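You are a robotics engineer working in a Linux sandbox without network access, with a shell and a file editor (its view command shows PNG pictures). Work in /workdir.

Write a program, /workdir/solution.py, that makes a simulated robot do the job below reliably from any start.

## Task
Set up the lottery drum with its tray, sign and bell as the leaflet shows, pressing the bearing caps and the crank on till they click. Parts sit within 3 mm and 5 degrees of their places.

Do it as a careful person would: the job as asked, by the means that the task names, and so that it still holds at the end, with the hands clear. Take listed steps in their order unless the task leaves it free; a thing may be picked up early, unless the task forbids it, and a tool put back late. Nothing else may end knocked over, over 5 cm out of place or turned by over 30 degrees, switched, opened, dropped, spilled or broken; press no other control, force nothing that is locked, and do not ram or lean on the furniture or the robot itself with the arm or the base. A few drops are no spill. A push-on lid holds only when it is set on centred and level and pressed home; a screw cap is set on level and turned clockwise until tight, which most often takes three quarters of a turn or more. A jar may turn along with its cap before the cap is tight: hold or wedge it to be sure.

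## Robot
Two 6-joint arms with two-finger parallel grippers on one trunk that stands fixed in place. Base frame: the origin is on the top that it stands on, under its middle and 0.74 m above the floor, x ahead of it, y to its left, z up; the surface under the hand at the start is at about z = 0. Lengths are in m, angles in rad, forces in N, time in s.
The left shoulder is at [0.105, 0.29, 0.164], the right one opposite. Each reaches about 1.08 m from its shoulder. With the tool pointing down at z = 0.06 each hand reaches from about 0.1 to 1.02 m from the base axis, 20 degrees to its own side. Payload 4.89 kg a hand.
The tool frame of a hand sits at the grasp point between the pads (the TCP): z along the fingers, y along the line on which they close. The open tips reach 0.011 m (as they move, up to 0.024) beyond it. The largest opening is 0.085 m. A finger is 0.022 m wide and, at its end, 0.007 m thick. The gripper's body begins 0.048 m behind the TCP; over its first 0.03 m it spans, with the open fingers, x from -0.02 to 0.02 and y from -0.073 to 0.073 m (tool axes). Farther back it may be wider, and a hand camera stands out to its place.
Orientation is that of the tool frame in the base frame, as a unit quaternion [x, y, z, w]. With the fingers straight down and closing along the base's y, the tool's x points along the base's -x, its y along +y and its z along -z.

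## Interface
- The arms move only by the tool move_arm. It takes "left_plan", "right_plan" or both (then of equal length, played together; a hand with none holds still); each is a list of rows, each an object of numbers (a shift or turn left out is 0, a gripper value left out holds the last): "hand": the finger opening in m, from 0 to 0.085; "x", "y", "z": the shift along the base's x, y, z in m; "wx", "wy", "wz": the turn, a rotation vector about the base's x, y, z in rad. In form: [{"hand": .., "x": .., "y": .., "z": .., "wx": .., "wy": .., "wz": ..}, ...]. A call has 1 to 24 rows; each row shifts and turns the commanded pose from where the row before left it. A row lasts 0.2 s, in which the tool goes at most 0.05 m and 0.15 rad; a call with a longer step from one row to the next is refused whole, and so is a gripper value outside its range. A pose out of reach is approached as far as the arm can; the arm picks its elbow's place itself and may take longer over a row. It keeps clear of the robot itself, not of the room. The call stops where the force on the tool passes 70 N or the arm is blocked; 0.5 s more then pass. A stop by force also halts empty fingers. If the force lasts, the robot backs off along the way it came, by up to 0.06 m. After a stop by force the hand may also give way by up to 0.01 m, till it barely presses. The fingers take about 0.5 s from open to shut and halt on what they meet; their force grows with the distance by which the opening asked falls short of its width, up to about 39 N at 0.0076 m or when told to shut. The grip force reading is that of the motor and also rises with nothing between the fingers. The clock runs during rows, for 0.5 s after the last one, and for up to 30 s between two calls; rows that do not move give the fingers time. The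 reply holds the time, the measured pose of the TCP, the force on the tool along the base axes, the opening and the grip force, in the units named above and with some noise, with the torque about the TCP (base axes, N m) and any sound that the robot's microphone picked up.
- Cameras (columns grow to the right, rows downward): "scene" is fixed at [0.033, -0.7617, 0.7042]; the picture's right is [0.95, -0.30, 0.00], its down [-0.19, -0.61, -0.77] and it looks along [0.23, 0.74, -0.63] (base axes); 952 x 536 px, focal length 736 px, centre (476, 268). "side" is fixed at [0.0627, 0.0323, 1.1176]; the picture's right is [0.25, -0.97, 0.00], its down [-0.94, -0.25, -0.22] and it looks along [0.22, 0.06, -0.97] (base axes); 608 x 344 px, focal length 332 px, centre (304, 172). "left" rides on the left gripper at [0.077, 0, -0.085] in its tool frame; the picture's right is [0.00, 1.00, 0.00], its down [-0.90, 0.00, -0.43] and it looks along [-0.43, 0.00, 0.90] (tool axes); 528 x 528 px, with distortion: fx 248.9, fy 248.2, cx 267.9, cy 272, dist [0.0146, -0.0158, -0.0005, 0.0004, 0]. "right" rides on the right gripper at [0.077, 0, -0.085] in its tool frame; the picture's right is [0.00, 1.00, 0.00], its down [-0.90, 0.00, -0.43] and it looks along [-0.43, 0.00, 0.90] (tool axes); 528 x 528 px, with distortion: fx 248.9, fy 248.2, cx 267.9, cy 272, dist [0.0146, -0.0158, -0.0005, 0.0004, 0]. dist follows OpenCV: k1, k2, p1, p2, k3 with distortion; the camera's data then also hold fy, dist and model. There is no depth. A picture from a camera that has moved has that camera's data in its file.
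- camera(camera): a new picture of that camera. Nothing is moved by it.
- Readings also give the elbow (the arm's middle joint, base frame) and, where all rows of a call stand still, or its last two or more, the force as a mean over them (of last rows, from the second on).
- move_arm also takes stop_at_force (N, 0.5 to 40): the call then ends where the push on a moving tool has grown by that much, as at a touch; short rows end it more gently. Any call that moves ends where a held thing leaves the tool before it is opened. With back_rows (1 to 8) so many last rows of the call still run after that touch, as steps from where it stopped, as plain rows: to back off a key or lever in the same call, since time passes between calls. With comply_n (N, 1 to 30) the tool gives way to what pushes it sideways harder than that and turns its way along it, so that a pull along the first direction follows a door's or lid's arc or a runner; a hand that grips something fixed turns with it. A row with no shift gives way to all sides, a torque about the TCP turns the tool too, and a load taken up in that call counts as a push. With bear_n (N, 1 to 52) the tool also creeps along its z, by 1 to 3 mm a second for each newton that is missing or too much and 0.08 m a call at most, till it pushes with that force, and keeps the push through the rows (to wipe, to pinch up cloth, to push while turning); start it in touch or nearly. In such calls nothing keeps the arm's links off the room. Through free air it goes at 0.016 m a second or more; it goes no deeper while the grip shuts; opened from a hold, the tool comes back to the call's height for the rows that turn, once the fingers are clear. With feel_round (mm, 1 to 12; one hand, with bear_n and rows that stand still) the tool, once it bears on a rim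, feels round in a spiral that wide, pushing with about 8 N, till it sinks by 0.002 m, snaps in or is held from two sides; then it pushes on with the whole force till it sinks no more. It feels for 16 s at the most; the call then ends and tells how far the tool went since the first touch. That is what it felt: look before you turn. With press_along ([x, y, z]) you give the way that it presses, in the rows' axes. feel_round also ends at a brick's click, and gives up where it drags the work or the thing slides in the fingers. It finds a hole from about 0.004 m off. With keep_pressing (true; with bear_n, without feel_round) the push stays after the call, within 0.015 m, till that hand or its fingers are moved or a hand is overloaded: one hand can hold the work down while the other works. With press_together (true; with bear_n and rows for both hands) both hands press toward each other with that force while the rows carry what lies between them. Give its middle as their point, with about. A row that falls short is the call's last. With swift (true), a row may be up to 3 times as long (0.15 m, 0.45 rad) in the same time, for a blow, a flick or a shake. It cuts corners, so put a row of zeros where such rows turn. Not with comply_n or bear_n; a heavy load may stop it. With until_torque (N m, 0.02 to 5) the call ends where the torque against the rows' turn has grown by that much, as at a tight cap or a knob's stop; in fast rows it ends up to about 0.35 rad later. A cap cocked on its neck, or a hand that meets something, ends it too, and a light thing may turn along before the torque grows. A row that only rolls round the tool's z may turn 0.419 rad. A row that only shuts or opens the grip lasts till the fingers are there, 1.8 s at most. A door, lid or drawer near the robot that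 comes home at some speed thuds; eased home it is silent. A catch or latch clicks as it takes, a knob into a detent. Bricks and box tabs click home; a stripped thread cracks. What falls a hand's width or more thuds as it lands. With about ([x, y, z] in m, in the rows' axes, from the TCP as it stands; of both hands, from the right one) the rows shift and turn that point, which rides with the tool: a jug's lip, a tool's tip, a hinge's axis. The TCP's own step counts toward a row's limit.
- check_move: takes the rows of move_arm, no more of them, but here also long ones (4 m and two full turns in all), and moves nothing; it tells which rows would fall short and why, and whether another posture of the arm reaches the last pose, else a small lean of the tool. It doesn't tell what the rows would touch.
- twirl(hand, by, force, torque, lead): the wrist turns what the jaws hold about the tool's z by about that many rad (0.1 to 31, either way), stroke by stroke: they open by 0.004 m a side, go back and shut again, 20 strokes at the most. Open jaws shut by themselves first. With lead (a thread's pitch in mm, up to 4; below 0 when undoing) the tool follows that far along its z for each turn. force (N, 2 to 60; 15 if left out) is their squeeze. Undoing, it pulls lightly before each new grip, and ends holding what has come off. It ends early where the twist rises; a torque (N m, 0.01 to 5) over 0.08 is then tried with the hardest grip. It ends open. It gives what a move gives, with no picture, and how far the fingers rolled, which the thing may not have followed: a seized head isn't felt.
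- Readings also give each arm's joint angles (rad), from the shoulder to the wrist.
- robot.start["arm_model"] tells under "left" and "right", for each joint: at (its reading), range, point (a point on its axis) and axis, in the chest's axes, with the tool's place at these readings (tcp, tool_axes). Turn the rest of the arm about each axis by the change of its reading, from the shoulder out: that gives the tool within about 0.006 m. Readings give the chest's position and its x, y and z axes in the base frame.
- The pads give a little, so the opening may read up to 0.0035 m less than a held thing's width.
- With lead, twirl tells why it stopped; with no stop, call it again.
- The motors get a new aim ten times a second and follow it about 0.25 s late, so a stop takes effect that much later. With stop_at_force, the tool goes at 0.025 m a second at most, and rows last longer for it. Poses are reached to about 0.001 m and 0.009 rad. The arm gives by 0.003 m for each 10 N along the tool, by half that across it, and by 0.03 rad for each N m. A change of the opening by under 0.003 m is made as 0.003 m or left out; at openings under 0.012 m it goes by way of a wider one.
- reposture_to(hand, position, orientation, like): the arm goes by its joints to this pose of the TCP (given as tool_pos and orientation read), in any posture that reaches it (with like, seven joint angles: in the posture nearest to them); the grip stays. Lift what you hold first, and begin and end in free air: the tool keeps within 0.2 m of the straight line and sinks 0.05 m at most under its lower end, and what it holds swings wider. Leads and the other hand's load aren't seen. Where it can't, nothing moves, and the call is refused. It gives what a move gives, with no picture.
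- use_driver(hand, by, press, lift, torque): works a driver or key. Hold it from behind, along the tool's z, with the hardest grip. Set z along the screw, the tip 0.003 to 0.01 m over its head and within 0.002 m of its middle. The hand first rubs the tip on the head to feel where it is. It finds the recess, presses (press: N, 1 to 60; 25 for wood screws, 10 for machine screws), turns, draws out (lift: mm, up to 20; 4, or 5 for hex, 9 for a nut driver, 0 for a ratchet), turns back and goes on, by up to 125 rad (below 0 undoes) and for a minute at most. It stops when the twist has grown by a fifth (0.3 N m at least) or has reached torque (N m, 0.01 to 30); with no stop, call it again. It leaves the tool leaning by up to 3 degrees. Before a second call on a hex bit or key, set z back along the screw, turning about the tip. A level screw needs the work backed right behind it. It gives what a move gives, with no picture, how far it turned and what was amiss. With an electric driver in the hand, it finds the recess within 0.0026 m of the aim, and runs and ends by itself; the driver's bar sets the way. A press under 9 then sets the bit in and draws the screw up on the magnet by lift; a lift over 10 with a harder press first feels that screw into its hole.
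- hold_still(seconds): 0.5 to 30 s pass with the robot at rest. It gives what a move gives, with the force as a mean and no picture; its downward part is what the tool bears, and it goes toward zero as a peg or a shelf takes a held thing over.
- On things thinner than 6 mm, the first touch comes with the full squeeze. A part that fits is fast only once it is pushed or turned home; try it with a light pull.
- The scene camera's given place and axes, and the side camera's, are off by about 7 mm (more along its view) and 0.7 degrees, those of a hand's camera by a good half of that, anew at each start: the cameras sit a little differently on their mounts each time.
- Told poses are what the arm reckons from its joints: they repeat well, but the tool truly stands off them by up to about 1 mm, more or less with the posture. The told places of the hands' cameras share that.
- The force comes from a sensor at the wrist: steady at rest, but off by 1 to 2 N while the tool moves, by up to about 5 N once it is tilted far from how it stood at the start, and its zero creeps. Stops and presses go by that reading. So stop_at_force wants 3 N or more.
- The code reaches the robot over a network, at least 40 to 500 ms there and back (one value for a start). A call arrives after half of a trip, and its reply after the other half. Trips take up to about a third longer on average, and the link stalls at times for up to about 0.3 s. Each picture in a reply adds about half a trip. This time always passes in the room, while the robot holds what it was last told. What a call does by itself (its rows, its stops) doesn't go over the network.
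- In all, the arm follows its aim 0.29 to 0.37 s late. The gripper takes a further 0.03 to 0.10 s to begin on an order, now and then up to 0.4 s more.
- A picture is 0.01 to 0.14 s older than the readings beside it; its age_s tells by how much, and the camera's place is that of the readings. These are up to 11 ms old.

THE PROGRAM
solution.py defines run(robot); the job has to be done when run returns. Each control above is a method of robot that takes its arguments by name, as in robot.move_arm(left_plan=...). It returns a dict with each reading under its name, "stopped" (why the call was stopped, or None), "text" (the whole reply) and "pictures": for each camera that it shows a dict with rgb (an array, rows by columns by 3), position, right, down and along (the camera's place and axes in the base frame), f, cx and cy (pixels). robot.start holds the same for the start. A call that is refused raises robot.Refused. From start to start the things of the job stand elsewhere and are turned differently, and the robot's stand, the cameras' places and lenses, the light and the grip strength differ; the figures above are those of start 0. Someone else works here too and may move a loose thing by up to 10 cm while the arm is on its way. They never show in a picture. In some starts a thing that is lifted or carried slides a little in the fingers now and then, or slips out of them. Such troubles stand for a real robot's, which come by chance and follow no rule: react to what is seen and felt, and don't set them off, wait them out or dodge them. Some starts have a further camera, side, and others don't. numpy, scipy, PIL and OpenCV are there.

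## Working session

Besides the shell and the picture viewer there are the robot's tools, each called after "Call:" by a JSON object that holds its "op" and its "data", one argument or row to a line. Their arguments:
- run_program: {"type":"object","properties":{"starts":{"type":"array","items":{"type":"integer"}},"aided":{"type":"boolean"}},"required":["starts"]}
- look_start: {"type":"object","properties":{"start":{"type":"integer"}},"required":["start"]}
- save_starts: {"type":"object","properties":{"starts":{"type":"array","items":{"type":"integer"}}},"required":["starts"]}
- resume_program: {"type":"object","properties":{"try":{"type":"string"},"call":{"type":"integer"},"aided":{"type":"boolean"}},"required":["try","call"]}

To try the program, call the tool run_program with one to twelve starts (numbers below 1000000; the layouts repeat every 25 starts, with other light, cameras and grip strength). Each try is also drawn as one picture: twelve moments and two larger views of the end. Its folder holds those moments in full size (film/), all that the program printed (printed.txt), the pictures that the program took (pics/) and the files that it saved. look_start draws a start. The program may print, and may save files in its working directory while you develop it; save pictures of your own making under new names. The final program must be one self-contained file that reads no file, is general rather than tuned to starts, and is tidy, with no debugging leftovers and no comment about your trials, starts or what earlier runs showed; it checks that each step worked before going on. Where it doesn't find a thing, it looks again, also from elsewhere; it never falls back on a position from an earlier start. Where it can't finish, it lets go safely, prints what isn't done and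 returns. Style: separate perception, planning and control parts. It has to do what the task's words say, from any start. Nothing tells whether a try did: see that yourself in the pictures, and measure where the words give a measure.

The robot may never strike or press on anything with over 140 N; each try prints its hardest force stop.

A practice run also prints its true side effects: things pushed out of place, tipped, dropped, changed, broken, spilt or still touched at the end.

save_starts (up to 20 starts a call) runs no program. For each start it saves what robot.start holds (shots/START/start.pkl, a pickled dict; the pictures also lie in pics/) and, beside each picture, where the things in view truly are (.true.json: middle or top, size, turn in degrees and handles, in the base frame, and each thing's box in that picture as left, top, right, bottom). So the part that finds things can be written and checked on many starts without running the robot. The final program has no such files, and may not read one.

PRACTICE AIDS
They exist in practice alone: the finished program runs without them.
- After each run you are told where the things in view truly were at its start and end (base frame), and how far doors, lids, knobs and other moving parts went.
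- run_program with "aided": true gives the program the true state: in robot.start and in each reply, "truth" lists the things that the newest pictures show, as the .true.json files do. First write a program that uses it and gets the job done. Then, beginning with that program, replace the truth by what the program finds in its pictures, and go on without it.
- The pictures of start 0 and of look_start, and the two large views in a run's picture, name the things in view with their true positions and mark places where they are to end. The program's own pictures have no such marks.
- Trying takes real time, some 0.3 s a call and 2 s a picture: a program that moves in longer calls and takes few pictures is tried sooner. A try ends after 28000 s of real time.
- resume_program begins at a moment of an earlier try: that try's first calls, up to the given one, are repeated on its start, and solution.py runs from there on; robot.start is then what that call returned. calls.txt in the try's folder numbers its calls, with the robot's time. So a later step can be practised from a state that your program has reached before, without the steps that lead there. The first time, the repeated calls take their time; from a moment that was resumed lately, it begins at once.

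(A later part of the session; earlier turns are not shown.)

```bash
cd /workdir && ls && wc -l src/*.py exp/*.py && cat src/a_geometry.py src/b_parts.py
```

```text
build.py
exp
pics
runs
shots
solution.py
src
src_bak1
start0
tmp
   231 src/a_geometry.py
   126 src/b_parts.py
   105 src/c_robot.py
   461 src/d_perception.py
   382 src/e_planning.py
   244 src/f_control.py
   189 src/g_lookout.py
   200 src/h_fitter.py
   144 src/i_job.py
    71 exp/e1.py
    56 exp/lib.py
     5 exp/r1.py
    11 exp/r2.py
   128 exp/trace.py
  2353 total
"""Sets up the lottery drum: posts, tray, drum, bearing caps, crank, sign, bell.

The file has five parts: geometry and the parts' shapes, perception, planning,
control, and the job itself.  Lengths are in metres, poses are 4x4 matrices.
"""
import contextlib
import functools
import itertools
import re
from collections import namedtuple

import cv2
import numpy as np
from scipy.spatial import ConvexHull
from scipy.spatial.transform import Rotation

# =============================================================================
# Geometry
# =============================================================================

MM = 0.001
DEG = np.pi / 180
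X, Y, Z = np.eye(3)


def first(entry):
    """What a score or cost with its subject is sorted by."""
    return entry[0]


def unit(v):
    v = np.asarray(v, float)
    return v / np.maximum(np.linalg.norm(v, axis=-1, keepdims=True), 1e-12)


def frame(rotation=None, origin=(0, 0, 0)):
    pose = np.eye(4)
    if rotation is not None:
        pose[:3, :3] = rotation
    pose[:3, 3] = origin
    return pose


def shift(x=0.0, y=0.0, z=0.0):
    return frame(None, (x, y, z))


def turn(vector, about=(0, 0, 0)):
    """The pose that turns by a rotation vector about a point."""
    rotation = cv2.Rodrigues(np.asarray(vector, float))[0]
    return frame(rotation, about - rotation @ np.asarray(about, float))


def twist(six):
    """The pose of a shift (first three numbers) and a turn (last three)."""
    return shift(*six[:3]) @ turn(six[3:])


def inverse(pose):
    return frame(pose[:3, :3].T, -pose[:3, :3].T @ pose[:3, 3])


def place(pose, points):
    return np.asarray(points, float) @ pose[:3, :3].T + pose[:3, 3]


def rotation_between(start, end):
    """The rotation vector, in the outer axes, from one pose to another."""
    return Rotation.from_matrix(end[:3, :3] @ start[:3, :3].T).as_rotvec()


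def gap(one, other):
    """Distance and angle between two poses."""
    return np.linalg.norm(one[:3, 3] - other[:3, 3]), np.linalg.norm(rotation_between(one, other))


def heading(pose):
    return np.arctan2(pose[1, 0], pose[0, 0])


def slant(pose):
    """How far a pose's z axis is from pointing straight down."""
    return np.arccos(np.clip(-pose[2, 2], -1, 1))


def wrap(angle):
    return (angle + np.pi) % (2 * np.pi) - np.pi


class Solid:
    """A convex body of one colour: its corners, face planes and edges."""

    def __init__(self, corners, colour=None):
        self.corners = np.asarray(corners, float)
        self.colour = colour
        hull = ConvexHull(self.corners)
        planes = hull.equations
        _, distinct = np.unique(np.round(planes, 5) + 0.0, axis=0, return_index=True)
        self.normals, self.offsets = planes[distinct, :3], planes[distinct, 3]
        self.triangles = self.corners[hull.simplices]
        self.triangle_normals = planes[:, :3]
        self.edges = []
        for i, neighbours in enumerate(hull.neighbors):
            for k, j in enumerate(neighbours):
                if i < j and planes[i, :3] @ planes[j, :3] < 0.9999:
                    a, b = self.corners[np.delete(hull.simplices[i], k)]
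                    self.edges.append((a, b, planes[i, :3], planes[j, :3]))

    def distance(self, points):
        """Signed distance to the nearest face plane; never more than the true distance."""
        return (points @ self.normals.T + self.offsets).max(axis=-1)

    def crossed(self, points, eye):
        """Which of the sight lines from the points to the eye pass through the body."""
        at_point = points @ self.normals.T + self.offsets + 0.15 * MM
        at_eye = self.normals @ eye + self.offsets + 0.15 * MM
        slope = at_point - at_eye
        share = at_point / np.where(np.abs(slope) < 1e-12, 1e-12, slope)
        enters = np.where(slope >= 0, share, 0.0).max(axis=1)
        leaves = np.where(slope < 0, share, 1.0).min(axis=1)
        return np.maximum(enters, 0.0) < np.minimum(leaves, 1.0)


def box(xs, ys, zs, colour=None):
    """A box from its ranges in millimetres."""
    return Solid(np.array(list(itertools.product(xs, ys, zs)), float) * MM, colour)


def plate(outline, thickness, colour):
    """A flat piece in the x-z plane from its outline in millimetres."""
    return Solid(np.array([(x, y, z) for x, z in outline for y in (-thickness / 2, thickness / 2)]) * MM, colour)


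def turned(profile, colour, axis=2, centre=(0, 0, 0), sides=24):
    """A body of revolution from (place along the axis, radius) pairs in millimetres."""
    angles = (np.arange(sides) + 0.5) * 2 * np.pi / sides
    corners = np.array([(r * np.cos(a), r * np.sin(a), h) for h, r in profile for a in angles])
    return Solid((np.roll(corners, axis + 1, axis=1) + centre) * MM, colour)


def outline(points, normal):
    """The edges of a closed line, in millimetres, drawn on or cut into a face."""
    points = np.asarray(points, float) * MM
    return [(a, b, normal, normal) for a, b in zip(points, np.roll(points, -1, axis=0))]


def rectangle(x, y, width, depth, z):
    return outline([(x + i * width / 2, y + j * depth / 2, z) for i, j in ((-1, -1), (1, -1), (1, 1), (-1, 1))], Z)


class Shape:
    """A rigid thing made of solids, with sample points on its edges and its surface."""

    def __init__(self, solids, lines=(), spacing=2.5 * MM):
        self.solids, self.lines = solids, lines
        self.corners = np.vstack([solid.corners for solid in solids])
        self.low, self.high = self.corners.min(axis=0), self.corners.max(axis=0)
        self.centre = (self.low + self.high) / 2
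        self.radius = np.linalg.norm(self.corners - self.centre, axis=1).max()
        self._sample_edges(spacing)
        self._sample_surface(spacing)
        points = np.vstack([self.corners, self.edge_points, self.skin])
        self.probes = points[np.unique(np.round(points / (6 * MM)), axis=0, return_index=True)[1]]

    def _buried(self, points, owner, depth):
        others = [solid.distance(points) < -depth for solid in self.solids if solid is not owner]
        return np.any(others, axis=0) if others else np.zeros(len(points), bool)

    def _sample_edges(self, spacing):
        rows, self.edge_colours = [], []
        sources = [(solid, edge) for solid in self.solids for edge in solid.edges]
        for solid, (a, b, left, right) in sources + [(None, line) for line in self.lines]:
            length = np.linalg.norm(b - a)
            if length < 0.4 * spacing:
                continue
            count = max(1, int(length / spacing))
            points = a + (np.arange(count)[:, None] + 0.5) / count * (b - a)
            rounded = solid is not None and left @ right > np.cos(35 * DEG)
            if solid is not None:
                points = points[~self._buried(points, solid, -0.01 * MM)]
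            rows += [np.r_[point, unit(b - a), left, right, rounded] for point in points]
            self.edge_colours += [solid.colour if solid else ""] * len(points)
        rows = np.array(rows)
        self.edge_points, self.edge_ways = rows[:, 0:3], rows[:, 3:6]
        self.edge_faces, self.edge_rounded = (rows[:, 6:9], rows[:, 9:12]), rows[:, 12] > 0
        self.edge_colours = np.array(self.edge_colours)

    def _sample_surface(self, spacing):
        random = np.random.default_rng(0)
        points, normals, colours = [], [], []
        for solid in self.solids:
            a, b, c = solid.triangles.transpose(1, 0, 2)
            areas = np.linalg.norm(np.cross(b - a, c - a), axis=1) / 2
            count = int(areas.sum() / (1.6 * spacing) ** 2) + 4
            picks = np.searchsorted(np.cumsum(areas), (np.arange(count) + 0.5) / count * areas.sum())
            found = np.einsum("nk,nkd->nd", random.dirichlet(np.ones(3), count), solid.triangles[picks])
            keep = ~self._buried(found, solid, -0.01 * MM)
            points.append(found[keep])
            normals.append(solid.triangle_normals[picks][keep])
            colours += [solid.colour] * int(keep.sum())
        self.skin, self.skin_normals, self.skin_colours = np.vstack(points), np.vstack(normals), np.array(colours)

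    def distance(self, points):
        return np.min([solid.distance(points) for solid in self.solids], axis=0)

    def within(self, points, reach):
        """Which points lie within reach of the bounding box."""
        return np.all((points > self.low - reach) & (points < self.high + reach), axis=-1)

    def hides(self, points, eye):
        """Which points the shape hides from an eye; a solid that holds the eye hides nothing."""
        sights = unit(points - eye)
        aside = np.linalg.norm(np.cross(sights, self.centre - eye), axis=1)
        near, hidden = np.flatnonzero(aside < self.radius), np.zeros(len(points), bool)
        for solid in self.solids if len(near) else []:
            if solid.distance(eye) > 6 * MM:
                hidden[near] |= solid.crossed(points[near], eye)
        return hidden



def joined(*pieces):
    """One shape out of several, each given with its pose."""
    solids = [Solid(place(pose, solid.corners), solid.colour) for shape, pose in pieces for solid in shape.solids]
    lines = [(*place(pose, line[:2]), *(line[2:] @ pose[:3, :3].T)) for shape, pose in pieces for line in shape.lines]
    return Shape(solids, lines, spacing=4 * MM)


def room_among(points, bodies):
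    """How far each point is from the nearest of some things, given as shapes and poses; at most a metre."""
    return np.min([np.ones(len(points))] + [shape.distance(place(inverse(pose), points)) for shape, pose in bodies], axis=0)

# =============================================================================
# The kit: shapes in millimetres.  The base's x runs along the axle to the crank.
# =============================================================================

BASE_TOP = 22.0
POST_X, AXLE_Y, AXLE_Z = 39.0, 35.0, 117.0
POST_HEIGHT = 116.0
SIGN_AT, TRAY_AT, BELL_AT = (-88.0, 40.0), (0.0, -74.0), (-85.0, -68.0)
RACK_TOP, RACK_PITCH = 24.0, 55.0
CRANK_THROW = 46.0


def _octagon(apothem, x):
    radius = apothem / np.cos(22.5 * DEG)
    return [(x, radius * np.cos(a), radius * np.sin(a)) for a in (22.5 + 45 * np.arange(8)) * DEG]


def _on_leaflet(corners, colour, proud=0.2):
    """A patch of print, given along and up the leaning sheet."""
    sheet = shift(-96.5 * MM, 0, 2 * MM) @ turn(30 * DEG * Y)
    return Solid(place(sheet, np.array([(x, -u, v) for u, v in corners for x in (-proud, 3.0)]) * MM), colour)


BASE = Shape(
    [box((-125, 125), (-110, 110), (0, BASE_TOP), "brown"),
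     turned([(BASE_TOP, 17.5), (29.5, 16), (31, 14)], "black", centre=(*BELL_AT, 0))],
    rectangle(-POST_X, AXLE_Y, 13, 41, BASE_TOP) + rectangle(POST_X, AXLE_Y, 13, 41, BASE_TOP)
    + rectangle(*SIGN_AT, 51, 7, BASE_TOP) + rectangle(*TRAY_AT, 72, 52, BASE_TOP), spacing=4 * MM)
POST = Shape(
    [plate([(-34, 0), (34, 0), (15, 91), (-15, 91)], 12, "wood"),
     plate([(-20, -16), (20, -16), (20, 0), (-20, 0)], 12, "wood")]
    + [plate([(5.5 * s, 91), (15 * s, 91), (15 * s, 114.5), (13.5 * s, POST_HEIGHT), (7.5 * s, POST_HEIGHT),
              (5.5 * s, 113)], 12, "wood") for s in (-1, 1)])
SIGN = Shape(
    [plate([(-25, -14), (25, -14), (25, 81), (20, 86), (-20, 86), (-25, 81)], 6, "card")],
    [edge for s in (-1, 1) for edge in outline([(-22, 3 * s, 5), (22, 3 * s, 5), (22, 3 * s, 79), (-22, 3 * s, 79)], s * Y)])
RACK = Shape([box((-42.5, 42.5), (-80, 80), (0, RACK_TOP), "rack")], spacing=4 * MM)
RACK_PLACES = {"post 1": shift(0, -RACK_PITCH * MM, RACK_TOP * MM), "post 2": shift(0, 0, RACK_TOP * MM),
               "sign": shift(0, RACK_PITCH * MM, RACK_TOP * MM)}
FULL_RACK = joined((RACK, np.eye(4)), *zip((POST, POST, SIGN), RACK_PLACES.values()))
TRAY = Shape(
    [Solid(np.array([(i * x, j * y, z) for x, y in ((34.8, 22), (32, 24.8)) for i in (-1, 1) for j in (-1, 1)
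                     for z in (0.5, 19.6)]) * MM, "red")], rectangle(0, 0, 64.5, 44.5, 19.6))
DRUM = Shape(
    [Solid(np.array(_octagon(69.3, -27) + _octagon(69.3, 27)) * MM, "wood"),
     Solid(np.array(_octagon(63.5, -27.1) + _octagon(63.5, 27.1)) * MM, "red"),
     box((-18, 18), (-20, 20), (60, 69.5), "gold"),
     turned([(-32, 9), (32, 9)], "gold", axis=0),
     turned([(-48, 5), (64.5, 5), (66, 3.7)], "steel", axis=0)], spacing=3.5 * MM)
CAP = Shape([box((-18.5, 18.5), (-9.5, 9.5), (0, 22), "black")], spacing=2 * MM)
CRANK = Shape(
    [turned([(0, 11), (24, 11)], "black", axis=0),
     box((18, 24), (-6.5, 6.5), (-CRANK_THROW - 6, 0), "black"),
     turned([(24, 8), (28, 11), (53, 11), (56, 9.3)], "red", axis=0, centre=(0, 0, -CRANK_THROW))], spacing=2 * MM)
BELL = Shape(
    [turned([(0, 24.5), (2, 24), (10, 20)], "gold"),
     turned([(10, 20), (34, 16.8), (39, 13.5), (42, 7)], "gold"),
     turned([(42, 5), (78, 8.3), (88, 8.3), (93, 7), (96, 4.8)], "handle")])
LEAFLET = Shape(
    [_on_leaflet([(-210, 0), (210, 0), (210, 303), (-210, 303)], "white", 0.0),
     _on_leaflet([(-198, 216), (-141, 194), (-106, 221), (-163, 243)], "brown"),
     _on_leaflet([(-146, 35), (-90, 13), (-56, 42), (-112, 50)], "brown"),
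     _on_leaflet([(63, 13), (91, 13), (91, 81), (63, 81)], "brown"),
     _on_leaflet([(113, 13), (141, 13), (141, 81), (113, 81)], "brown"),
     _on_leaflet([(29, 226), (56, 214), (72, 233), (42, 243)], "red")], spacing=8 * MM)
# The table to the right of the kit, seen from the leaflet: other work lies there, and the hands keep off it.
NEXT_PLACE = Shape([box((-450, -130), (-900, -385), (0, 32)), box((-110, 100), (-900, -500), (0, 270))], spacing=40 * MM)


# A grip: the point between the pads, the line on which they close, the width there (mm), how far the
# fingertips may go beyond the point (mm, best first), and what the grip costs compared with the best one.
Grip = namedtuple("Grip", "point axis width depths cost")
# A kind of part: its shape, its grips, the turns that leave it looking the same, and the poses it can rest in.
Kind = namedtuple("Kind", "shape grips twins rests")


def _resting(shape, *turns):
    """The poses of a shape lying on z = 0, middle over the origin, after each of some turns."""
    poses = [turn(np.array(vector) * DEG) for vector in turns]
    return [shift(*-place(pose, shape.centre)[:2], -place(pose, shape.corners)[:, 2].min()) @ pose for pose in poses]


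SAME, HALF_TURN = np.eye(4), turn(np.pi * Z)
KINDS = {
    "base": Kind(BASE, [], [SAME], [SAME]),
    "leaflet": Kind(LEAFLET, [], [SAME], [SAME]),
    "rack": Kind(RACK, [], [SAME, HALF_TURN], [SAME]),
    "post": Kind(POST, [Grip((0, 0, 94), Y, 12, (20,), 0), Grip((0, 0, 100), X, 30, (8, 4, 1), 0.5)],
                 [SAME, HALF_TURN], _resting(POST, (90, 0, 0))),
    "sign": Kind(SIGN, [Grip((0, 0, 64), Y, 6, (18,), 0), Grip((0, 0, 66), X, 50, (10, 2, -3, -6), 0.5)],
                 [SAME, HALF_TURN], _resting(SIGN, (90, 0, 0))),
    "tray": Kind(TRAY, [Grip((0, 0, 13), Y, 50, (4, 0), 0), Grip((0, 0, 13), X, 70, (4, 0), 0.4)],
                 [SAME, HALF_TURN], _resting(TRAY, (0, 0, 0), (180, 0, 0), (90, 0, 0), (0, 90, 0))),
    "drum": Kind(DRUM, [Grip((0, 0, 0), X, 54, (-31, -38), 0)],
                 [SAME], _resting(DRUM, *[(45 * k, 0, 0) for k in range(8)])),
    "cap": Kind(CAP, [Grip((0, y, 13), X, 37, (7, 3), abs(y) / 20) for y in (0, -4, 4)] + [Grip((0, 0, 13), Y, 19, (7, 3), 1)],
                [SAME, HALF_TURN], _resting(CAP, (0, 0, 0), (90, 0, 0), (180, 0, 0), (0, 90, 0))),
    "crank": Kind(CRANK, [Grip((41, 0, -CRANK_THROW), Z, 22, (7, 4, 2), 0)],
                  [SAME], _resting(CRANK, (-90, 0, 0), (90, 0, 0))),
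    "bell": Kind(BELL, [Grip((0, 0, 78), np.array([np.cos(a), np.sin(a), 0]), 16, (16, 6, 0), 0) for a in np.arange(6) * 30 * DEG],
                 [turn(a * Z) for a in np.arange(4) * 90 * DEG], _resting(BELL, (0, 0, 0), (101.5, 0, 0))),
}


def _seat(x, y, z, quarter_turns=0):
    return shift(x * MM, y * MM, z * MM) @ turn(quarter_turns * 90 * DEG * Z)


# The leaflet's steps in order: each part's place on the base, over what length it slides in, and from which side.
Step = namedtuple("Step", "seat entry side", defaults=[Z])
STEPS = {
    "post 1": Step(_seat(-POST_X, AXLE_Y, BASE_TOP, 1), 16 * MM),
    "post 2": Step(_seat(POST_X, AXLE_Y, BASE_TOP, 1), 16 * MM),
    "tray": Step(_seat(*TRAY_AT, BASE_TOP - 5), 5 * MM),
    "drum": Step(_seat(0, AXLE_Y, AXLE_Z), 29 * MM),
    "cap 1": Step(_seat(-POST_X, AXLE_Y, 128, 1), 10 * MM),
    "cap 2": Step(_seat(POST_X, AXLE_Y, 128, 1), 10 * MM),
    "crank": Step(_seat(52, AXLE_Y, AXLE_Z), 14 * MM, X),
    "sign": Step(_seat(*SIGN_AT, BASE_TOP), 14 * MM),
    "bell": Step(_seat(*BELL_AT, BASE_TOP), 9 * MM),
}


def kind_of(name):
    return KINDS[name.split()[0]]
```

```bash
cd /workdir && cat src/c_robot.py src/d_perception.py
```

```text
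# =============================================================================
# The robot: its joints, its links as balls and its gripper as solids
# =============================================================================

HANDS = ("left", "right")
OTHER = {"left": "right", "right": "left"}
MIRROR = {"left": np.array([1.0, -1.0, 1.0, 1.0]), "right": np.ones(4)}
ARM_FOOT = np.array([0.06, -0.42, 0.0])
SHOULDER_HEIGHT, UPPER_ARM, FOREARM, WRIST_LINK, TOOL_LENGTH = 0.164, 0.425, 0.3922, 0.1, 0.242
UPPER_ARM_SIDE, FOREARM_SIDE, WRIST_SIDE = 0.138, 0.007, 0.134
JOINT_LOW = np.array([-2.85, -1.55, 0.25, -1.05, 0.35, -2.92])
JOINT_HIGH = np.array([2.85, 1.85, 2.78, 4.65, 2.79, 2.92])
WIDEST = 0.085
DOWN = np.diag([-1.0, 1.0, -1.0, 1.0])
CAMERA = shift(0.077, 0, -0.085) @ turn(-25.5 * DEG * Y) @ turn(90 * DEG * Z)

# Balls along the arm: from which joint to which, how many, their radius, and how far the robot keeps off them.
LINKS = ((0, 0, 1, 0.08, 0.012), (0, 1, 4, 0.066, 0.022), (1, 2, 3, 0.066, 0.022), (2, 3, 9, 0.056, 0.024),
         (3, 4, 3, 0.066, 0.042), (4, 5, 10, 0.047, 0.016), (5, 6, 4, 0.05, 0.008), (6, 7, 3, 0.05, 0.008),
         (7, 8, 3, 0.046, 0.008))
LINK_OF_BALL = np.concatenate([[index] * link[2] for index, link in enumerate(LINKS)])
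BALL_RADII, BALL_MARGINS = np.array([link[3:] for link in LINKS])[LINK_OF_BALL].T


def mirrored(hand, poses):
    return poses * MIRROR[hand] * MIRROR[hand][:, None]


def forward(hand, joints):
    """The tool's poses and the centres of the arm's balls for rows of joint angles."""
    pan, lift, bend, pitch, yaw, roll = np.atleast_2d(joints).T[:, :, None]
    ahead, aside = np.cos(pan) * X + np.sin(pan) * Y, np.cos(pan) * Y - np.sin(pan) * X

    def leaning(angle):
        return np.sin(angle) * ahead + np.cos(angle) * Z

    link = leaning(lift + bend + np.pi / 2 - pitch)
    along = np.cos(yaw) * aside + np.sin(yaw) * np.cross(aside, link)
    across = -np.cos(roll) * link - np.sin(roll) * np.cross(along, link)
    chain = np.cumsum(np.broadcast_arrays(
        ARM_FOOT, SHOULDER_HEIGHT * Z, UPPER_ARM_SIDE * aside, UPPER_ARM * leaning(lift),
        (FOREARM_SIDE - UPPER_ARM_SIDE) * aside, FOREARM * leaning(lift + bend),
        (WRIST_SIDE - FOREARM_SIDE) * aside, WRIST_LINK * link, 0.075 * along), axis=0)
    poses = np.tile(np.eye(4), (len(pan), 1, 1))
    poses[:, :3] = np.stack([across, np.cross(along, across), along, chain[7] + TOOL_LENGTH * along], axis=2)
    balls = [chain[a] + share * (chain[b] - chain[a]) for a, b, count, *_ in LINKS for share in np.linspace(0, 1, count)]
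    return mirrored(hand, poses), np.stack(balls, axis=1) * MIRROR[hand][:3]


def joints_for(hand, pose):
    """The elbow-up joint angles for a pose of the tool, or None where it is out of reach."""
    pose = mirrored(hand, pose)
    along = pose[:3, 2]
    wrist = pose[:3, 3] - TOOL_LENGTH * along - ARM_FOOT - SHOULDER_HEIGHT * Z
    reach = np.hypot(*wrist[:2])
    if reach < WRIST_SIDE + 0.02:
        return None
    pan = np.arctan2(wrist[1], wrist[0]) - np.arcsin(WRIST_SIDE / reach)
    ahead, aside = np.array([np.cos(pan), np.sin(pan), 0]), np.array([-np.sin(pan), np.cos(pan), 0])
    link = unit(np.cross(along, aside))
    out, up = (wrist - WRIST_LINK * link) @ np.c_[ahead, Z]
    cosine = (out ** 2 + up ** 2 - UPPER_ARM ** 2 - FOREARM ** 2) / (2 * UPPER_ARM * FOREARM)
    if abs(cosine) > 1:
        return None
    bend = np.arccos(cosine)
    lift = np.arctan2(out, up) - np.arctan2(FOREARM * np.sin(bend), UPPER_ARM + FOREARM * cosine)
    pitch = 1.8 + wrap(lift + bend + np.pi / 2 - np.arctan2(link @ ahead, link[2]) - 1.8)
    roll = np.arctan2(-np.cross(along, link) @ pose[:3, 0], -link @ pose[:3, 0])
    joints = np.array([pan, lift, bend, pitch, np.arccos(np.clip(along @ aside, -1, 1)), roll])
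    return joints if np.all((joints > JOINT_LOW) & (joints < JOINT_HIGH)) else None


def fingertip(opening):
    """How far the fingertips reach beyond the TCP."""
    return 57.15 * MM * np.sqrt(1 - (opening / 2 / (57.15 * MM) - 0.1045) ** 2) - 32.6 * MM


@functools.lru_cache(maxsize=None)
def _gripper(opening):
    half, tip = opening / 2, fingertip(opening * MM) / MM
    widest = 61 + 12 * opening / 85
    pieces = (([(half, tip), (half + 7, tip), (half + 13, tip - 9), (half + 13, tip - 42), (half, tip - 42)], 11.2),
              ([(half + 2, tip - 38), (half + 14, tip - 38), (half + 31, tip - 44), (half + 31, tip - 58),
                (half + 2, tip - 58)], 16),
              ([(half + 2, tip - 48), (half + 31, tip - 48), (widest, -62), (widest, -92), (12, -92), (8, -75)], 20))
    solids = [Solid(np.array([(x, side * y, z) for y, z in points for x in (-depth, depth)]) * MM)
              for points, depth in pieces for side in (-1, 1)]
    palm = [(i * x, j * y, z) for x, y, z in ((15, 26, -48), (21, 42, -72), (26, 42, -100)) for i in (-1, 1) for j in (-1, 1)]
    solids += [Solid(np.array(palm) * MM), turned([(-170, 40), (-98, 40)], None, sides=12),
               box((-53, -28), (-18, 18), (-121, -83)), box((35, 99), (-18, 18), (-122, -86))]
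    return Shape(solids, spacing=8 * MM)


def gripper(opening):
    return _gripper(int(round(opening / MM)))


MAST = Shape(
    [turned([(0, 52), (52, 52)], None, sides=12), turned([(52, 25), (90, 25)], None, sides=12),
     box((-118, 77), (-42, 42), (86, 107)),
     Solid(np.array([(x + i, j, z) for x, z in ((0, 100), (-140, 1120)) for i in (-24, 24) for j in (-24, 24)]) * MM)],
    spacing=20 * MM)
ARM_FEET = Shape([turned([(0, 76), (230, 76)], None, centre=ARM_FOOT * MIRROR[hand][:3] / MM, sides=12) for hand in HANDS],
                 spacing=20 * MM)

# =============================================================================
# Perception
# =============================================================================

# Ranges of redness, yellowness and log brightness, all relative to the table's top.
COLOURS = {
    "black": ((-0.07, 0.06), (-0.09, 0.06), (-9.0, -0.62)),
    "brown": ((0.09, 0.30), (0.02, 0.22), (-2.1, -0.4)),
    "wood": ((0.035, 0.19), (0.09, 0.33), (-1.5, 0.2)),
    "gold": ((0.03, 0.22), (0.20, 0.50), (-1.6, 0.2)),
    "red": ((0.21, 1.00), (-0.10, 0.13), (-2.0, 0.0)),
    "rack": ((0.01, 0.11), (0.02, 0.14), (-2.1, -0.7)),
    "card": ((0.025, 0.30), (0.02, 0.30), (-1.3, 0.1)),
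    "handle": ((0.05, 0.28), (0.00, 0.18), (-2.6, -0.8)),
}
SOFTNESS = (0.012, 0.012, 0.12)


def _tones(light):
    """Redness, yellowness and log brightness of each pixel, taking the bright grey in the picture as white."""
    samples = light[::4, ::4].reshape(-1, 3) + 1e-4
    logs = np.log(samples)
    casts, cast = logs[:, ::2] - logs[:, 1:2], np.zeros(2)
    bright = logs[:, 1] > np.percentile(logs[:, 1], 55)
    for radius in (0.6, 0.4, 0.2, 0.15):
        offset = np.linalg.norm(casts - cast, axis=1)
        grey = bright & (offset <= max(radius, np.percentile(offset[bright], 3)))
        cast = np.median(casts[grey], axis=0)
    levels = (cv2.GaussianBlur(light, (0, 0), 0.6) / np.median(samples[grey], axis=0)) ** (1 / 2.2) + 0.04
    total = levels.sum(axis=2)
    return np.dstack([(levels[..., 0] - levels[..., 1]) / total, (levels[..., 1] - levels[..., 2]) / total, np.log(total / 3)])


class View:
    """One picture of a hand's camera, with what the robot itself hides in it."""

    def __init__(self, picture, mount, bodies, balls):
        axes = Rotation.from_matrix(np.c_[picture["right"], picture["down"], picture["along"]]).as_matrix()
        self.told, self.mount = frame(axes, picture["position"]), mount
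        self.focal = np.array([picture["f"], picture.get("fy", picture["f"])])
        self.middle = np.array([picture["cx"], picture["cy"]])
        self.lens = np.array(picture.get("dist", np.zeros(5)), float)
        self.light = (picture["rgb"].astype(np.float32) / 255) ** 2.2
        self.tones = _tones(self.light)
        self.size = np.array(self.light.shape[1::-1])
        self.bodies, self.balls = bodies, balls
        self._maps, self._blocked = {}, None

    @property
    def pose(self):
        return self.told @ self.mount

    @property
    def eye(self):
        return self.pose[:3, 3]

    def project(self, points):
        """Pixels of points; those that the lens does not take in land far outside."""
        local = place(inverse(self.pose), points)
        flat = np.clip(local[..., :2] / np.maximum(local[..., 2:], 1e-4), -1.6, 1.6)
        x, y = flat[..., 0], flat[..., 1]
        k1, k2, p1, p2, _ = self.lens
        square = np.minimum(x * x + y * y, 2.4)
        bent = flat * (1 + square * (k1 + square * k2))[..., None]
        bent += np.stack([2 * p1 * x * y + p2 * (square + 2 * x * x), p1 * (square + 2 * y * y) + 2 * p2 * x * y], axis=-1)
        return bent * self.focal + self.middle

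    def colour(self, name):
        """How well each pixel matches a colour, from 0 to 1."""
        if name not in self._maps:
            low, high = np.array(COLOURS[name], np.float32).T
            inside = np.minimum(self.tones - low, high - self.tones) / np.array(SOFTNESS, np.float32)
            self._maps[name] = np.clip(0.5 + 0.35 * inside.min(axis=2), 0, 1)
        return self._maps[name]

    def read(self, image, pixels):
        column, row = np.moveaxis(np.clip(np.rint(pixels), 0, self.size - 1).astype(int), -1, 0)
        return image[row, column]

    def framed(self, pixels):
        return np.all((pixels > 4) & (pixels < self.size - 5), axis=-1)

    def behind_robot(self, points):
        """Which points have a part of the robot between them and the camera."""
        eye, sights = self.eye, points - self.eye
        hidden = np.zeros(len(points), bool)
        for shape, pose in self.bodies:
            into = inverse(pose)
            hidden |= shape.hides(place(into, points), place(into, eye))
        centres, radii = self.balls
        shares = np.clip(sights @ (centres - eye).T / (sights ** 2).sum(axis=1)[:, None], 0, 1)
        return hidden | (np.linalg.norm(eye + shares[..., None] * sights[:, None] - centres, axis=2) < radii).any(axis=1)

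    def open(self, pixels):
        """Which pixels show the room, not the robot."""
        if self._blocked is None:
            grid = np.stack(np.meshgrid(*(np.arange(2, size, 6.0) for size in self.size)), axis=-1)
            rays = np.dstack([(grid - self.middle) / self.focal, np.ones(grid.shape[:2])]) @ self.pose[:3, :3].T
            lengths = np.minimum(1.0, (self.eye[2] - 0.01) / np.maximum(-rays[..., 2:], 1e-6))
            hidden = self.behind_robot((self.eye + rays * lengths).reshape(-1, 3)).reshape(grid.shape[:2])
            blocked = cv2.resize(hidden.astype(np.uint8), tuple(self.size), interpolation=cv2.INTER_NEAREST)
            near = cv2.dilate(blocked, np.ones((29, 29), np.uint8)) & (self.colour("black") > 0.5)
            _, labels = cv2.connectedComponents(near | blocked)
            self._blocked = cv2.dilate(np.isin(labels, labels[blocked > 0]).astype(np.uint8), np.ones((7, 7), np.uint8)) > 0
        return self.framed(pixels) & ~self.read(self._blocked, pixels)


def _behind(view, points, others):
    """Which points have one of some things, given as shapes and poses, between them and the camera."""
    hidden = np.zeros(len(points), bool)
    for shape, pose in others:
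        into = inverse(pose)
        hidden |= shape.hides(place(into, points), place(into, view.eye))
    return hidden


def _edges_in(view, shape, pose):
    """The shape's edge points that face the camera: their indices, pixels, outward directions, and which are outline."""
    sights = unit(place(inverse(pose), view.eye) - shape.edge_points)
    front = [(normals * sights).sum(axis=1) > 0.0 for normals in shape.edge_faces]
    rim = front[0] != front[1]
    picked = np.flatnonzero(rim | (front[0] & ~shape.edge_rounded))
    local = shape.edge_points[picked]
    outward = shape.edge_faces[0][picked] + shape.edge_faces[1][picked]
    pixels, along, out = view.project(place(pose, local + MM * np.array([0 * local, shape.edge_ways[picked], outward])))
    across = unit(along - pixels)[:, ::-1] * (1, -1)
    across *= np.where((across * (out - pixels)).sum(axis=1) < 0, -1, 1)[:, None]
    return picked, pixels, across, rim[picked]


class Edges:
    """The edge points of a shape that a view shows, each with the steps in brightness found across it."""

    def __init__(self, view, shape, pose, others, reach, held=False):
        picked, pixels, across, rim = _edges_in(view, shape, pose)
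        points = place(pose, shape.edge_points[picked])
        seen = view.framed(pixels) & ~shape.hides(shape.edge_points[picked], place(inverse(pose), view.eye))
        picked, pixels, across, rim, points = (a[seen] for a in (picked, pixels, across, rim, points))
        side = (across @ view.pose[:3, :2].T) * np.linalg.norm(points - view.eye, axis=1)[:, None] * 2.5 / view.focal[0]
        beside = np.vstack([points - side, points + side])
        hidden = _behind(view, beside, others) | (view.behind_robot(beside) if held else ~view.open(view.project(beside)))
        seen = ~hidden.reshape(2, -1).any(axis=0)
        picked, pixels, across, rim = (a[seen] for a in (picked, pixels, across, rim))

        offsets = pixels[None] - pixels[:, None]
        apart = np.abs(np.einsum("ijk,ik->ij", offsets, across))
        aside = np.abs(np.einsum("ijk,ik->ij", offsets, across[:, ::-1] * (1, -1)))
        crowded = (apart > 0.7) & (apart < 3.0) & (aside < 4) & (np.abs(across @ across.T) > 0.93)
        kept = rim | ~(crowded & rim).any(axis=1)
        self.view, self.local, self.groups = view, shape.edge_points[picked[kept]], shape.edge_colours[picked[kept]]
        self.pixels, self.across, self.rim = pixels[kept], across[kept], rim[kept]
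        self.weights = np.where(self.rim, 1.0, 0.6) * np.where((crowded & kept).any(axis=1)[kept], 0.3, 1.0)
        self.steps, self.strengths = self._scan(reach) if kept.any() else np.zeros((2, 0, 3))

    def _scan(self, reach):
        """The three strongest steps across each edge point: how far out they lie and how strong they are."""
        places = np.arange(-reach - 1.5, reach + 1.6, 0.5)
        lines = self.pixels[:, None] + places[:, None] * self.across[:, None]
        profile = 0
        for aside in (-1.5, -0.5, 0.5, 1.5):
            spots = (lines + aside * (self.across[:, ::-1] * (1, -1))[:, None]).astype(np.float32)
            profile = profile + cv2.remap(self.view.light, spots[..., 0], spots[..., 1], cv2.INTER_CUBIC) / 4
        slope = np.linalg.norm(profile[:, 4:] - profile[:, :-4], axis=2)
        level = np.linalg.norm(profile[:, 4:] + profile[:, :-4], axis=2)[:, 1:-1] + 0.03
        before, here, after = slope[:, :-2], slope[:, 1:-1], slope[:, 2:]
        strength = np.where((here > before) & (here >= after), here / level, 0.0)
        spot = places[3:-3] + 0.25 * (before - after) / np.minimum(before - 2 * here + after, -1e-9)
        best = np.argsort(-strength, axis=1)[:, :3]
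        return np.take_along_axis(spot, best, axis=1), np.take_along_axis(strength, best, axis=1)
< truncated lines 276-288 >
...self.view.project(points)
        gradient = np.stack([((self.view.project(points + 1e-5 * way) - here) * self.across).sum(axis=1) / 1e-5
                             for way in axes[:3, :3].T], axis=1)
        return np.c_[gradient, np.cross(place(inverse(axes), points), gradient)]


LYING = np.array([15 * MM, 15 * MM, 0.5 * MM, 0.1 * DEG, 0.1 * DEG, 12 * DEG])
MOUNT_SPREAD = np.array([4 * MM] * 3 + [0.5 * DEG] * 3)


def fit(shape, pose, views, others=(), spread=LYING, axes=None, reaches=(7, 4, 2.5), held=False, calibrate=False):
    """Moves a shape's pose, within the spread of a shift and turn in some axes, until its edges lie on the pictures'.

    With calibrate, the mount of the views' camera is corrected as well.
    """
    axes = shift(*place(pose, shape.centre)) if axes is None else axes
    count = 12 if calibrate else 6
    prior = np.diag(1 / np.r_[spread, MOUNT_SPREAD][:count] ** 2)
    state, start = np.zeros(count), pose
    for reach in reaches:
        sets = [edges for view in views for edges in [Edges(view, shape, pose, others, reach, held)] if len(edges.local) > 3]
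        for width in np.array([0.6, 0.45, 0.35, 0.3]) * reach:
            matrix, vector = prior.copy(), -prior @ state
            for edges in sets:
                misses, fits = edges.match(pose, width)
                slopes = edges.slopes(pose, axes)
                if calibrate:
                    slopes = np.c_[slopes, -edges.slopes(pose, edges.view.pose)]
                weights = fits * edges.weights * min(1.0, 60 / len(fits)) / (0.5 * width) ** 2
                matrix += slopes.T @ (slopes * weights[:, None])
                vector += slopes.T @ (misses * weights)
            step = np.linalg.solve(matrix, vector)
            state += step
            pose = axes @ twist(state[:6]) @ inverse(axes) @ start
            if calibrate:
                views[0].mount[:] = views[0].mount @ twist(step[6:])
    return pose


def _mean_of_groups(values, groups):
    """A mean in which each group of points counts about the same, and how much there was to go by."""
    parts = [(values[groups == name].mean(), min((groups == name).sum() / 12, 1.0)) for name in set(groups)]
    weight = sum(share for _, share in parts)
    return sum(value * share for value, share in parts) / max(weight, 1e-9), weight


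def likeness(shape, pose, views, others=(), held=False):
    """How well pictures show a shape at a pose, from 0 to 1, and the largest share of it that one of them takes in."""
    scores, weights, largest = [], [], 0.0
    for view in views:
        eye = place(inverse(pose), view.eye)
        facing = (shape.skin_normals * unit(eye - shape.skin)).sum(axis=1) > 0.25
        facing &= np.isin(shape.skin_colours, list(COLOURS))
        facing[facing] = ~shape.hides(shape.skin[facing] + 0.1 * MM * shape.skin_normals[facing], eye)
        points, names = place(pose, shape.skin[facing]), shape.skin_colours[facing]
        pixels = view.project(points)
        seen = (view.framed(pixels) & ~view.behind_robot(points)) if held else view.open(pixels)
        seen[seen] = ~_behind(view, points[seen], others)
        edges = Edges(view, shape, pose, others, 2.5, held) if seen.sum() > 4 else None
        if edges is None or len(edges.local) < 5:
            continue
        matches = np.zeros(len(points))
        for name in set(names):
            matches[names == name] = view.read(view.colour(name), pixels[names == name])
        colour, _ = _mean_of_groups(matches[seen], names[seen])
        counted = edges.rim | (edges.groups == "")
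        support, _ = _mean_of_groups(edges.match(pose, 2.0)[1][counted], edges.groups[counted])
        scores.append(np.sqrt((0.1 + 0.9 * colour) * support ** 1.5))
        weights.append(seen.mean() ** 2 / np.linalg.norm(eye - shape.centre))
        largest = max(largest, seen.mean())
    return (np.average(scores, weights=weights) if scores else 0.0), largest


# A patch of the table: the pose of its middle, and how far it reaches along that pose's x and y.
Area = namedtuple("Area", "middle reach")


def grid_of(area, step):
    xs, ys = (np.arange(-reach, reach + step / 2, step) for reach in area.reach)
    return place(area.middle, xs[:, None, None] * X + ys[:, None] * Y)


def _colourful(shape, height, views, grid, step, others, count):
    """The points of a grid at which the pictures show most of a shape's colours."""
    points, total, weight = grid.reshape(-1, 3) + height * Z, 0.0, 0.15
    for view in views:
        pixels = view.project(points)
        found = np.max([view.read(view.colour(name), pixels) for name in set(shape.skin_colours) & set(COLOURS)], axis=0)
        seen = view.open(pixels)
        seen[seen & (found > 0.1)] = ~_behind(view, points[seen & (found > 0.1)], others)
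        total, weight = total + found * seen, weight + seen
    evidence, size = (total / weight).reshape(grid.shape[:2]), 0.45 * shape.radius / step
    evidence = cv2.GaussianBlur(evidence, (0, 0), size) - 0.7 * cv2.GaussianBlur(evidence, (0, 0), 3 * size)
    peaks = (evidence == cv2.dilate(evidence, np.ones((5, 5)))) & (evidence > 0.03)
    return grid[peaks][np.argsort(-evidence[peaks])[:count]]


def _contrasts(shape, pose, views, shifts):
    """For a pose under each of some shifts: how much more the shape's colours lie within its outline than around it."""
    total, weight = np.zeros(len(shifts)), 0.25
    for view in views:
        facing = (shape.skin_normals * unit(place(inverse(pose), view.eye) - shape.skin)).sum(axis=1) > 0.3
        facing = np.flatnonzero(facing & np.isin(shape.skin_colours, list(COLOURS)))
        facing = facing[::max(1, len(facing) // 120)]
        picked, _, across, rim = _edges_in(view, shape, pose)
        rim = np.flatnonzero(rim & np.isin(shape.edge_colours[picked], list(COLOURS)))
        rim = rim[::max(1, len(rim) // 60)]
        margin = np.clip(0.12 * shape.radius * view.focal[0] / np.linalg.norm(place(pose, shape.centre) - view.eye), 2.5, 9)
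        means = []
        for points, out, names in ((shape.skin[facing], 0.0, shape.skin_colours[facing]),
                                   (shape.edge_points[picked[rim]], margin * across[rim], shape.edge_colours[picked[rim]])):
            spots, found, counted = view.project(place(pose, points) + shifts[:, None]) + out, 0.0, 1e-6
            seen = view.open(spots)
            for name in set(names):
                own = names == name
                share = 1 / np.sqrt(own.sum())
                found = found + share * (view.read(view.colour(name), spots[:, own]) * seen[:, own]).sum(axis=1)
                counted = counted + share * seen[:, own].sum(axis=1)
            means.append((found / counted, seen.mean(axis=1) if len(names) else 0.0))
        total += (means[0][0] - 0.8 * means[1][0]) * means[0][1] ** 2
        weight += means[0][1] ** 2
    return total / weight


def _best_views(views, shape, point, count):
    """The views that take in most of a shape at a point, from nearest."""
    around = point + 0.6 * shape.radius * np.vstack([np.zeros(3), X, -X, Y, -Y])
    worth = [view.open(view.project(around)).mean() ** 3 / np.linalg.norm(view.eye - point) for view in views]
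    return [views[k] for k in np.argsort(worth)[::-1][:count] if worth[k] > 0.1]


def _scored(shape, pose, views, others):
    """Fits a rough pose in the views that show it best.  Gives its likeness and the fitted pose."""
    near = _best_views(views, shape, place(pose, shape.centre), 4)
    pixels = shape.radius * near[0].focal[0] / np.linalg.norm(near[0].eye - pose[:3, 3]) if near else 0
    pose = fit(shape, pose, near, others, reaches=(np.clip(0.2 * pixels, 5, 10), 4, 2.5))
    return likeness(shape, pose, near, others)[0], pose


def polish(shape, pose, views, others):
    """Fits a pose and poses around it, the half-turned one too, for as long as that improves the likeness."""
    best, step = _scored(shape, pose, views, others), max(4 * MM, shape.radius / 11)
    for _ in range(4):
        score, pose = best
        changes = [shift(*step * way) for way in (X, -X, Y, -Y)] + [turn(np.pi * Z, pose[:3, 3])]
        changes += [turn(angle * DEG * Z, place(pose, shape.centre)) for angle in (-9, 9)]
        best = max([best] + [_scored(shape, change @ pose, views, others) for change in changes], key=first)
        if best[0] < score + 0.02:
            break
    return best


def _refined(shape, guesses, views, others, count):
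    """Fits the most promising of some guessed poses.  Gives them best first, each with its likeness."""
    guesses, tried, found = sorted(guesses, key=first, reverse=True), [], []

    def beside(one, other):
        return np.linalg.norm(place(one, shape.centre) - place(other, shape.centre)) < shape.radius

    for contrast, pose in guesses:
        if contrast < max(0.12, 0.4 * guesses[0][0]) or len(tried) >= count:
            break
        close = [old for old in tried if beside(old, pose)]
        if len(close) < max(4, count // 3) and not any(gap(old, pose)[1] < 25 * DEG for old in close):
            tried.append(pose)
            found.append(_scored(shape, pose, views, others))
    found.sort(key=first, reverse=True)
    for index, (score, pose) in enumerate(found):
        if index == 0 or (score > 0.6 * found[0][0] and sum(beside(pose, other) for _, other in found[:index]) < 2):
            found[index] = max(found[index], polish(shape, pose, views, others), key=first)
    return sorted(found, key=first, reverse=True)


def search(shape, rests, turns, views, area, others=(), floor=lambda points: 0 * points[..., 0], seeds=8):
    """Likely poses of a shape that rests in an area, best first, each with its likeness."""
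    step = max(6 * MM, shape.radius / 6)
    grid = grid_of(area, step)
    grid[..., 2] = floor(grid)
    shifts = max(3 * MM, shape.radius / 9) * np.array([(i, j, 0) for i in range(-4, 5) for j in range(-4, 5)])
    guesses = []
    for seed in _colourful(shape, place(rests[0], shape.centre)[2], views, grid, step, others, seeds):
        near = _best_views(views, shape, seed + place(rests[0], shape.centre), 3)
        for rest, angle in itertools.product(rests, turns) if near else []:
            pose = shift(*seed) @ turn(angle * Z) @ rest
            contrasts = _contrasts(shape, pose, near, shifts)
            guesses.append((contrasts.max(), shift(*shifts[contrasts.argmax()]) @ pose))
    found = _refined(shape, guesses, views, others, seeds + 2 * len(rests))
    return [(score, pose) for score, pose in found if room_among(place(pose, shape.probes), others).min() > -6 * MM]


def search_leaflet(views):
    """The likeliest pose of the leaflet, which stands beyond the kit and faces the robot, with its likeness."""
    middle = shift(0.6, 0.05)
    shifts, guesses = grid_of(Area(np.eye(4), (0.14, 0.36)), 8 * MM).reshape(-1, 3), []
    for angle in np.arange(-20, 21, 4) * DEG:
        contrasts = _contrasts(LEAFLET, middle @ turn(angle * Z), views, shifts)
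        guesses.append((contrasts.max(), shift(*shifts[contrasts.argmax()]) @ middle @ turn(angle * Z)))
    return (_refined(LEAFLET, guesses, views, (), 1) or [(0.0, None)])[0]


def walls_around(leaflet, views):
    """The planes of the wall behind the leaflet and of the one at the table's left edge, where a dark gap shows it."""
    along, out = np.arange(-0.55, 0.05, 0.015), np.arange(0.45, 0.9, 0.003)
    best, left = 0.1, leaflet @ shift(y=0.52)
    for angle in np.arange(-2, 2.1, 0.5) * DEG:
        axes = leaflet @ turn(angle * Z)
        points = place(axes, along[:, None, None] * X + out[:, None] * Y)
        total, count = 0.0, 0.0
        for view in views:
            pixels = view.project(points)
            level, seen = view.read(view.tones[..., 2], pixels), view.open(pixels)
            seen = seen[:, :-4] & seen[:, 4:]
            total = total + (np.clip(level[:, :-4] - level[:, 4:], -0.1, 0.4) * seen).sum(axis=0)
            count = count + seen.sum(axis=0)
        steps = total / np.maximum(count, len(along) / 2)
        if steps.max() > best:
            best, left = steps.max(), axes @ shift(y=out[steps.argmax() + 2])
    return [-inverse(leaflet @ shift(x=0.09))[0], -inverse(left)[1]]


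def search_roll(shape, pose, views, others, span):
    """Turns a shape about its own x axis, by at most a span, to where the pictures show it best."""
    spread = np.array([0.7 * MM, 0.5 * MM, 0.3 * MM, 8 * DEG, 0.2 * DEG, 0.3 * DEG])
    found = []
    for angle in np.linspace(-span, span, 1 + 2 * int(span / (9 * DEG))):
        rolled = fit(shape, pose @ turn(angle * X), views, others, spread, axes=pose)
        found.append((likeness(shape, rolled, views, others)[0], rolled))
    return max(found, key=first)


def fit_in_hand(shape, tool, pose, view):
    """The pose of a held shape in the tool's frame, given that it can only slide and turn between the pads."""
    spread = np.array([3 * MM, 0.1 * MM, 5 * MM, 0.1 * DEG, 5 * DEG, 0.1 * DEG])
    fitted = fit(shape, tool @ pose, [view], spread=spread, axes=tool, held=True)
    return likeness(shape, fitted, [view], held=True)[0], inverse(tool) @ fitted


class Scene:
    """Where the things stand.  A part that sits on another moves with it."""

    def __init__(self):
        self.poses, self.holders, self.walls = {}, {}, []
        self.doubtful = set()

    def add(self, name, pose, holder=None):
        self.poses[name], self.holders[name] = pose, holder

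    def remove(self, name):
        del self.poses[name], self.holders[name]

    def group(self, name):
        return [name] + [part for other, holder in self.holders.items() if holder == name for part in self.group(other)]

    def move(self, name, pose):
        change = pose @ inverse(self.poses[name])
        for other in self.group(name):
            self.poses[other] = change @ self.poses[other]

    def whole(self, name):
        """The shape of a thing together with all that sits on it."""
        group, into = self.group(name), inverse(self.poses[name])
        return joined(*[(kind_of(part).shape, into @ self.poses[part]) for part in group]) if group[1:] else kind_of(name).shape

    def floor(self, points):
        """The height of what lies under some points: the table or the base."""
        if "base" not in self.poses:
            return 0 * points[..., 0]
        return BASE_TOP * MM * np.all(np.abs(place(inverse(self.poses["base"]), points)[..., :2]) < BASE.high[:2], axis=-1)

    def bodies(self, *left_out):
        return [(kind_of(name).shape, pose) for name, pose in self.poses.items() if name not in left_out]

    def seat(self, name):
        return self.poses["base"] @ STEPS[name].seat

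    def roll_of(self, name):
        """How far the drum or the crank is turned about the axle from where the leaflet shows it."""
        relative = inverse(self.seat(name)) @ self.poses[name]
        return np.arctan2(relative[2, 1], relative[1, 1])
```

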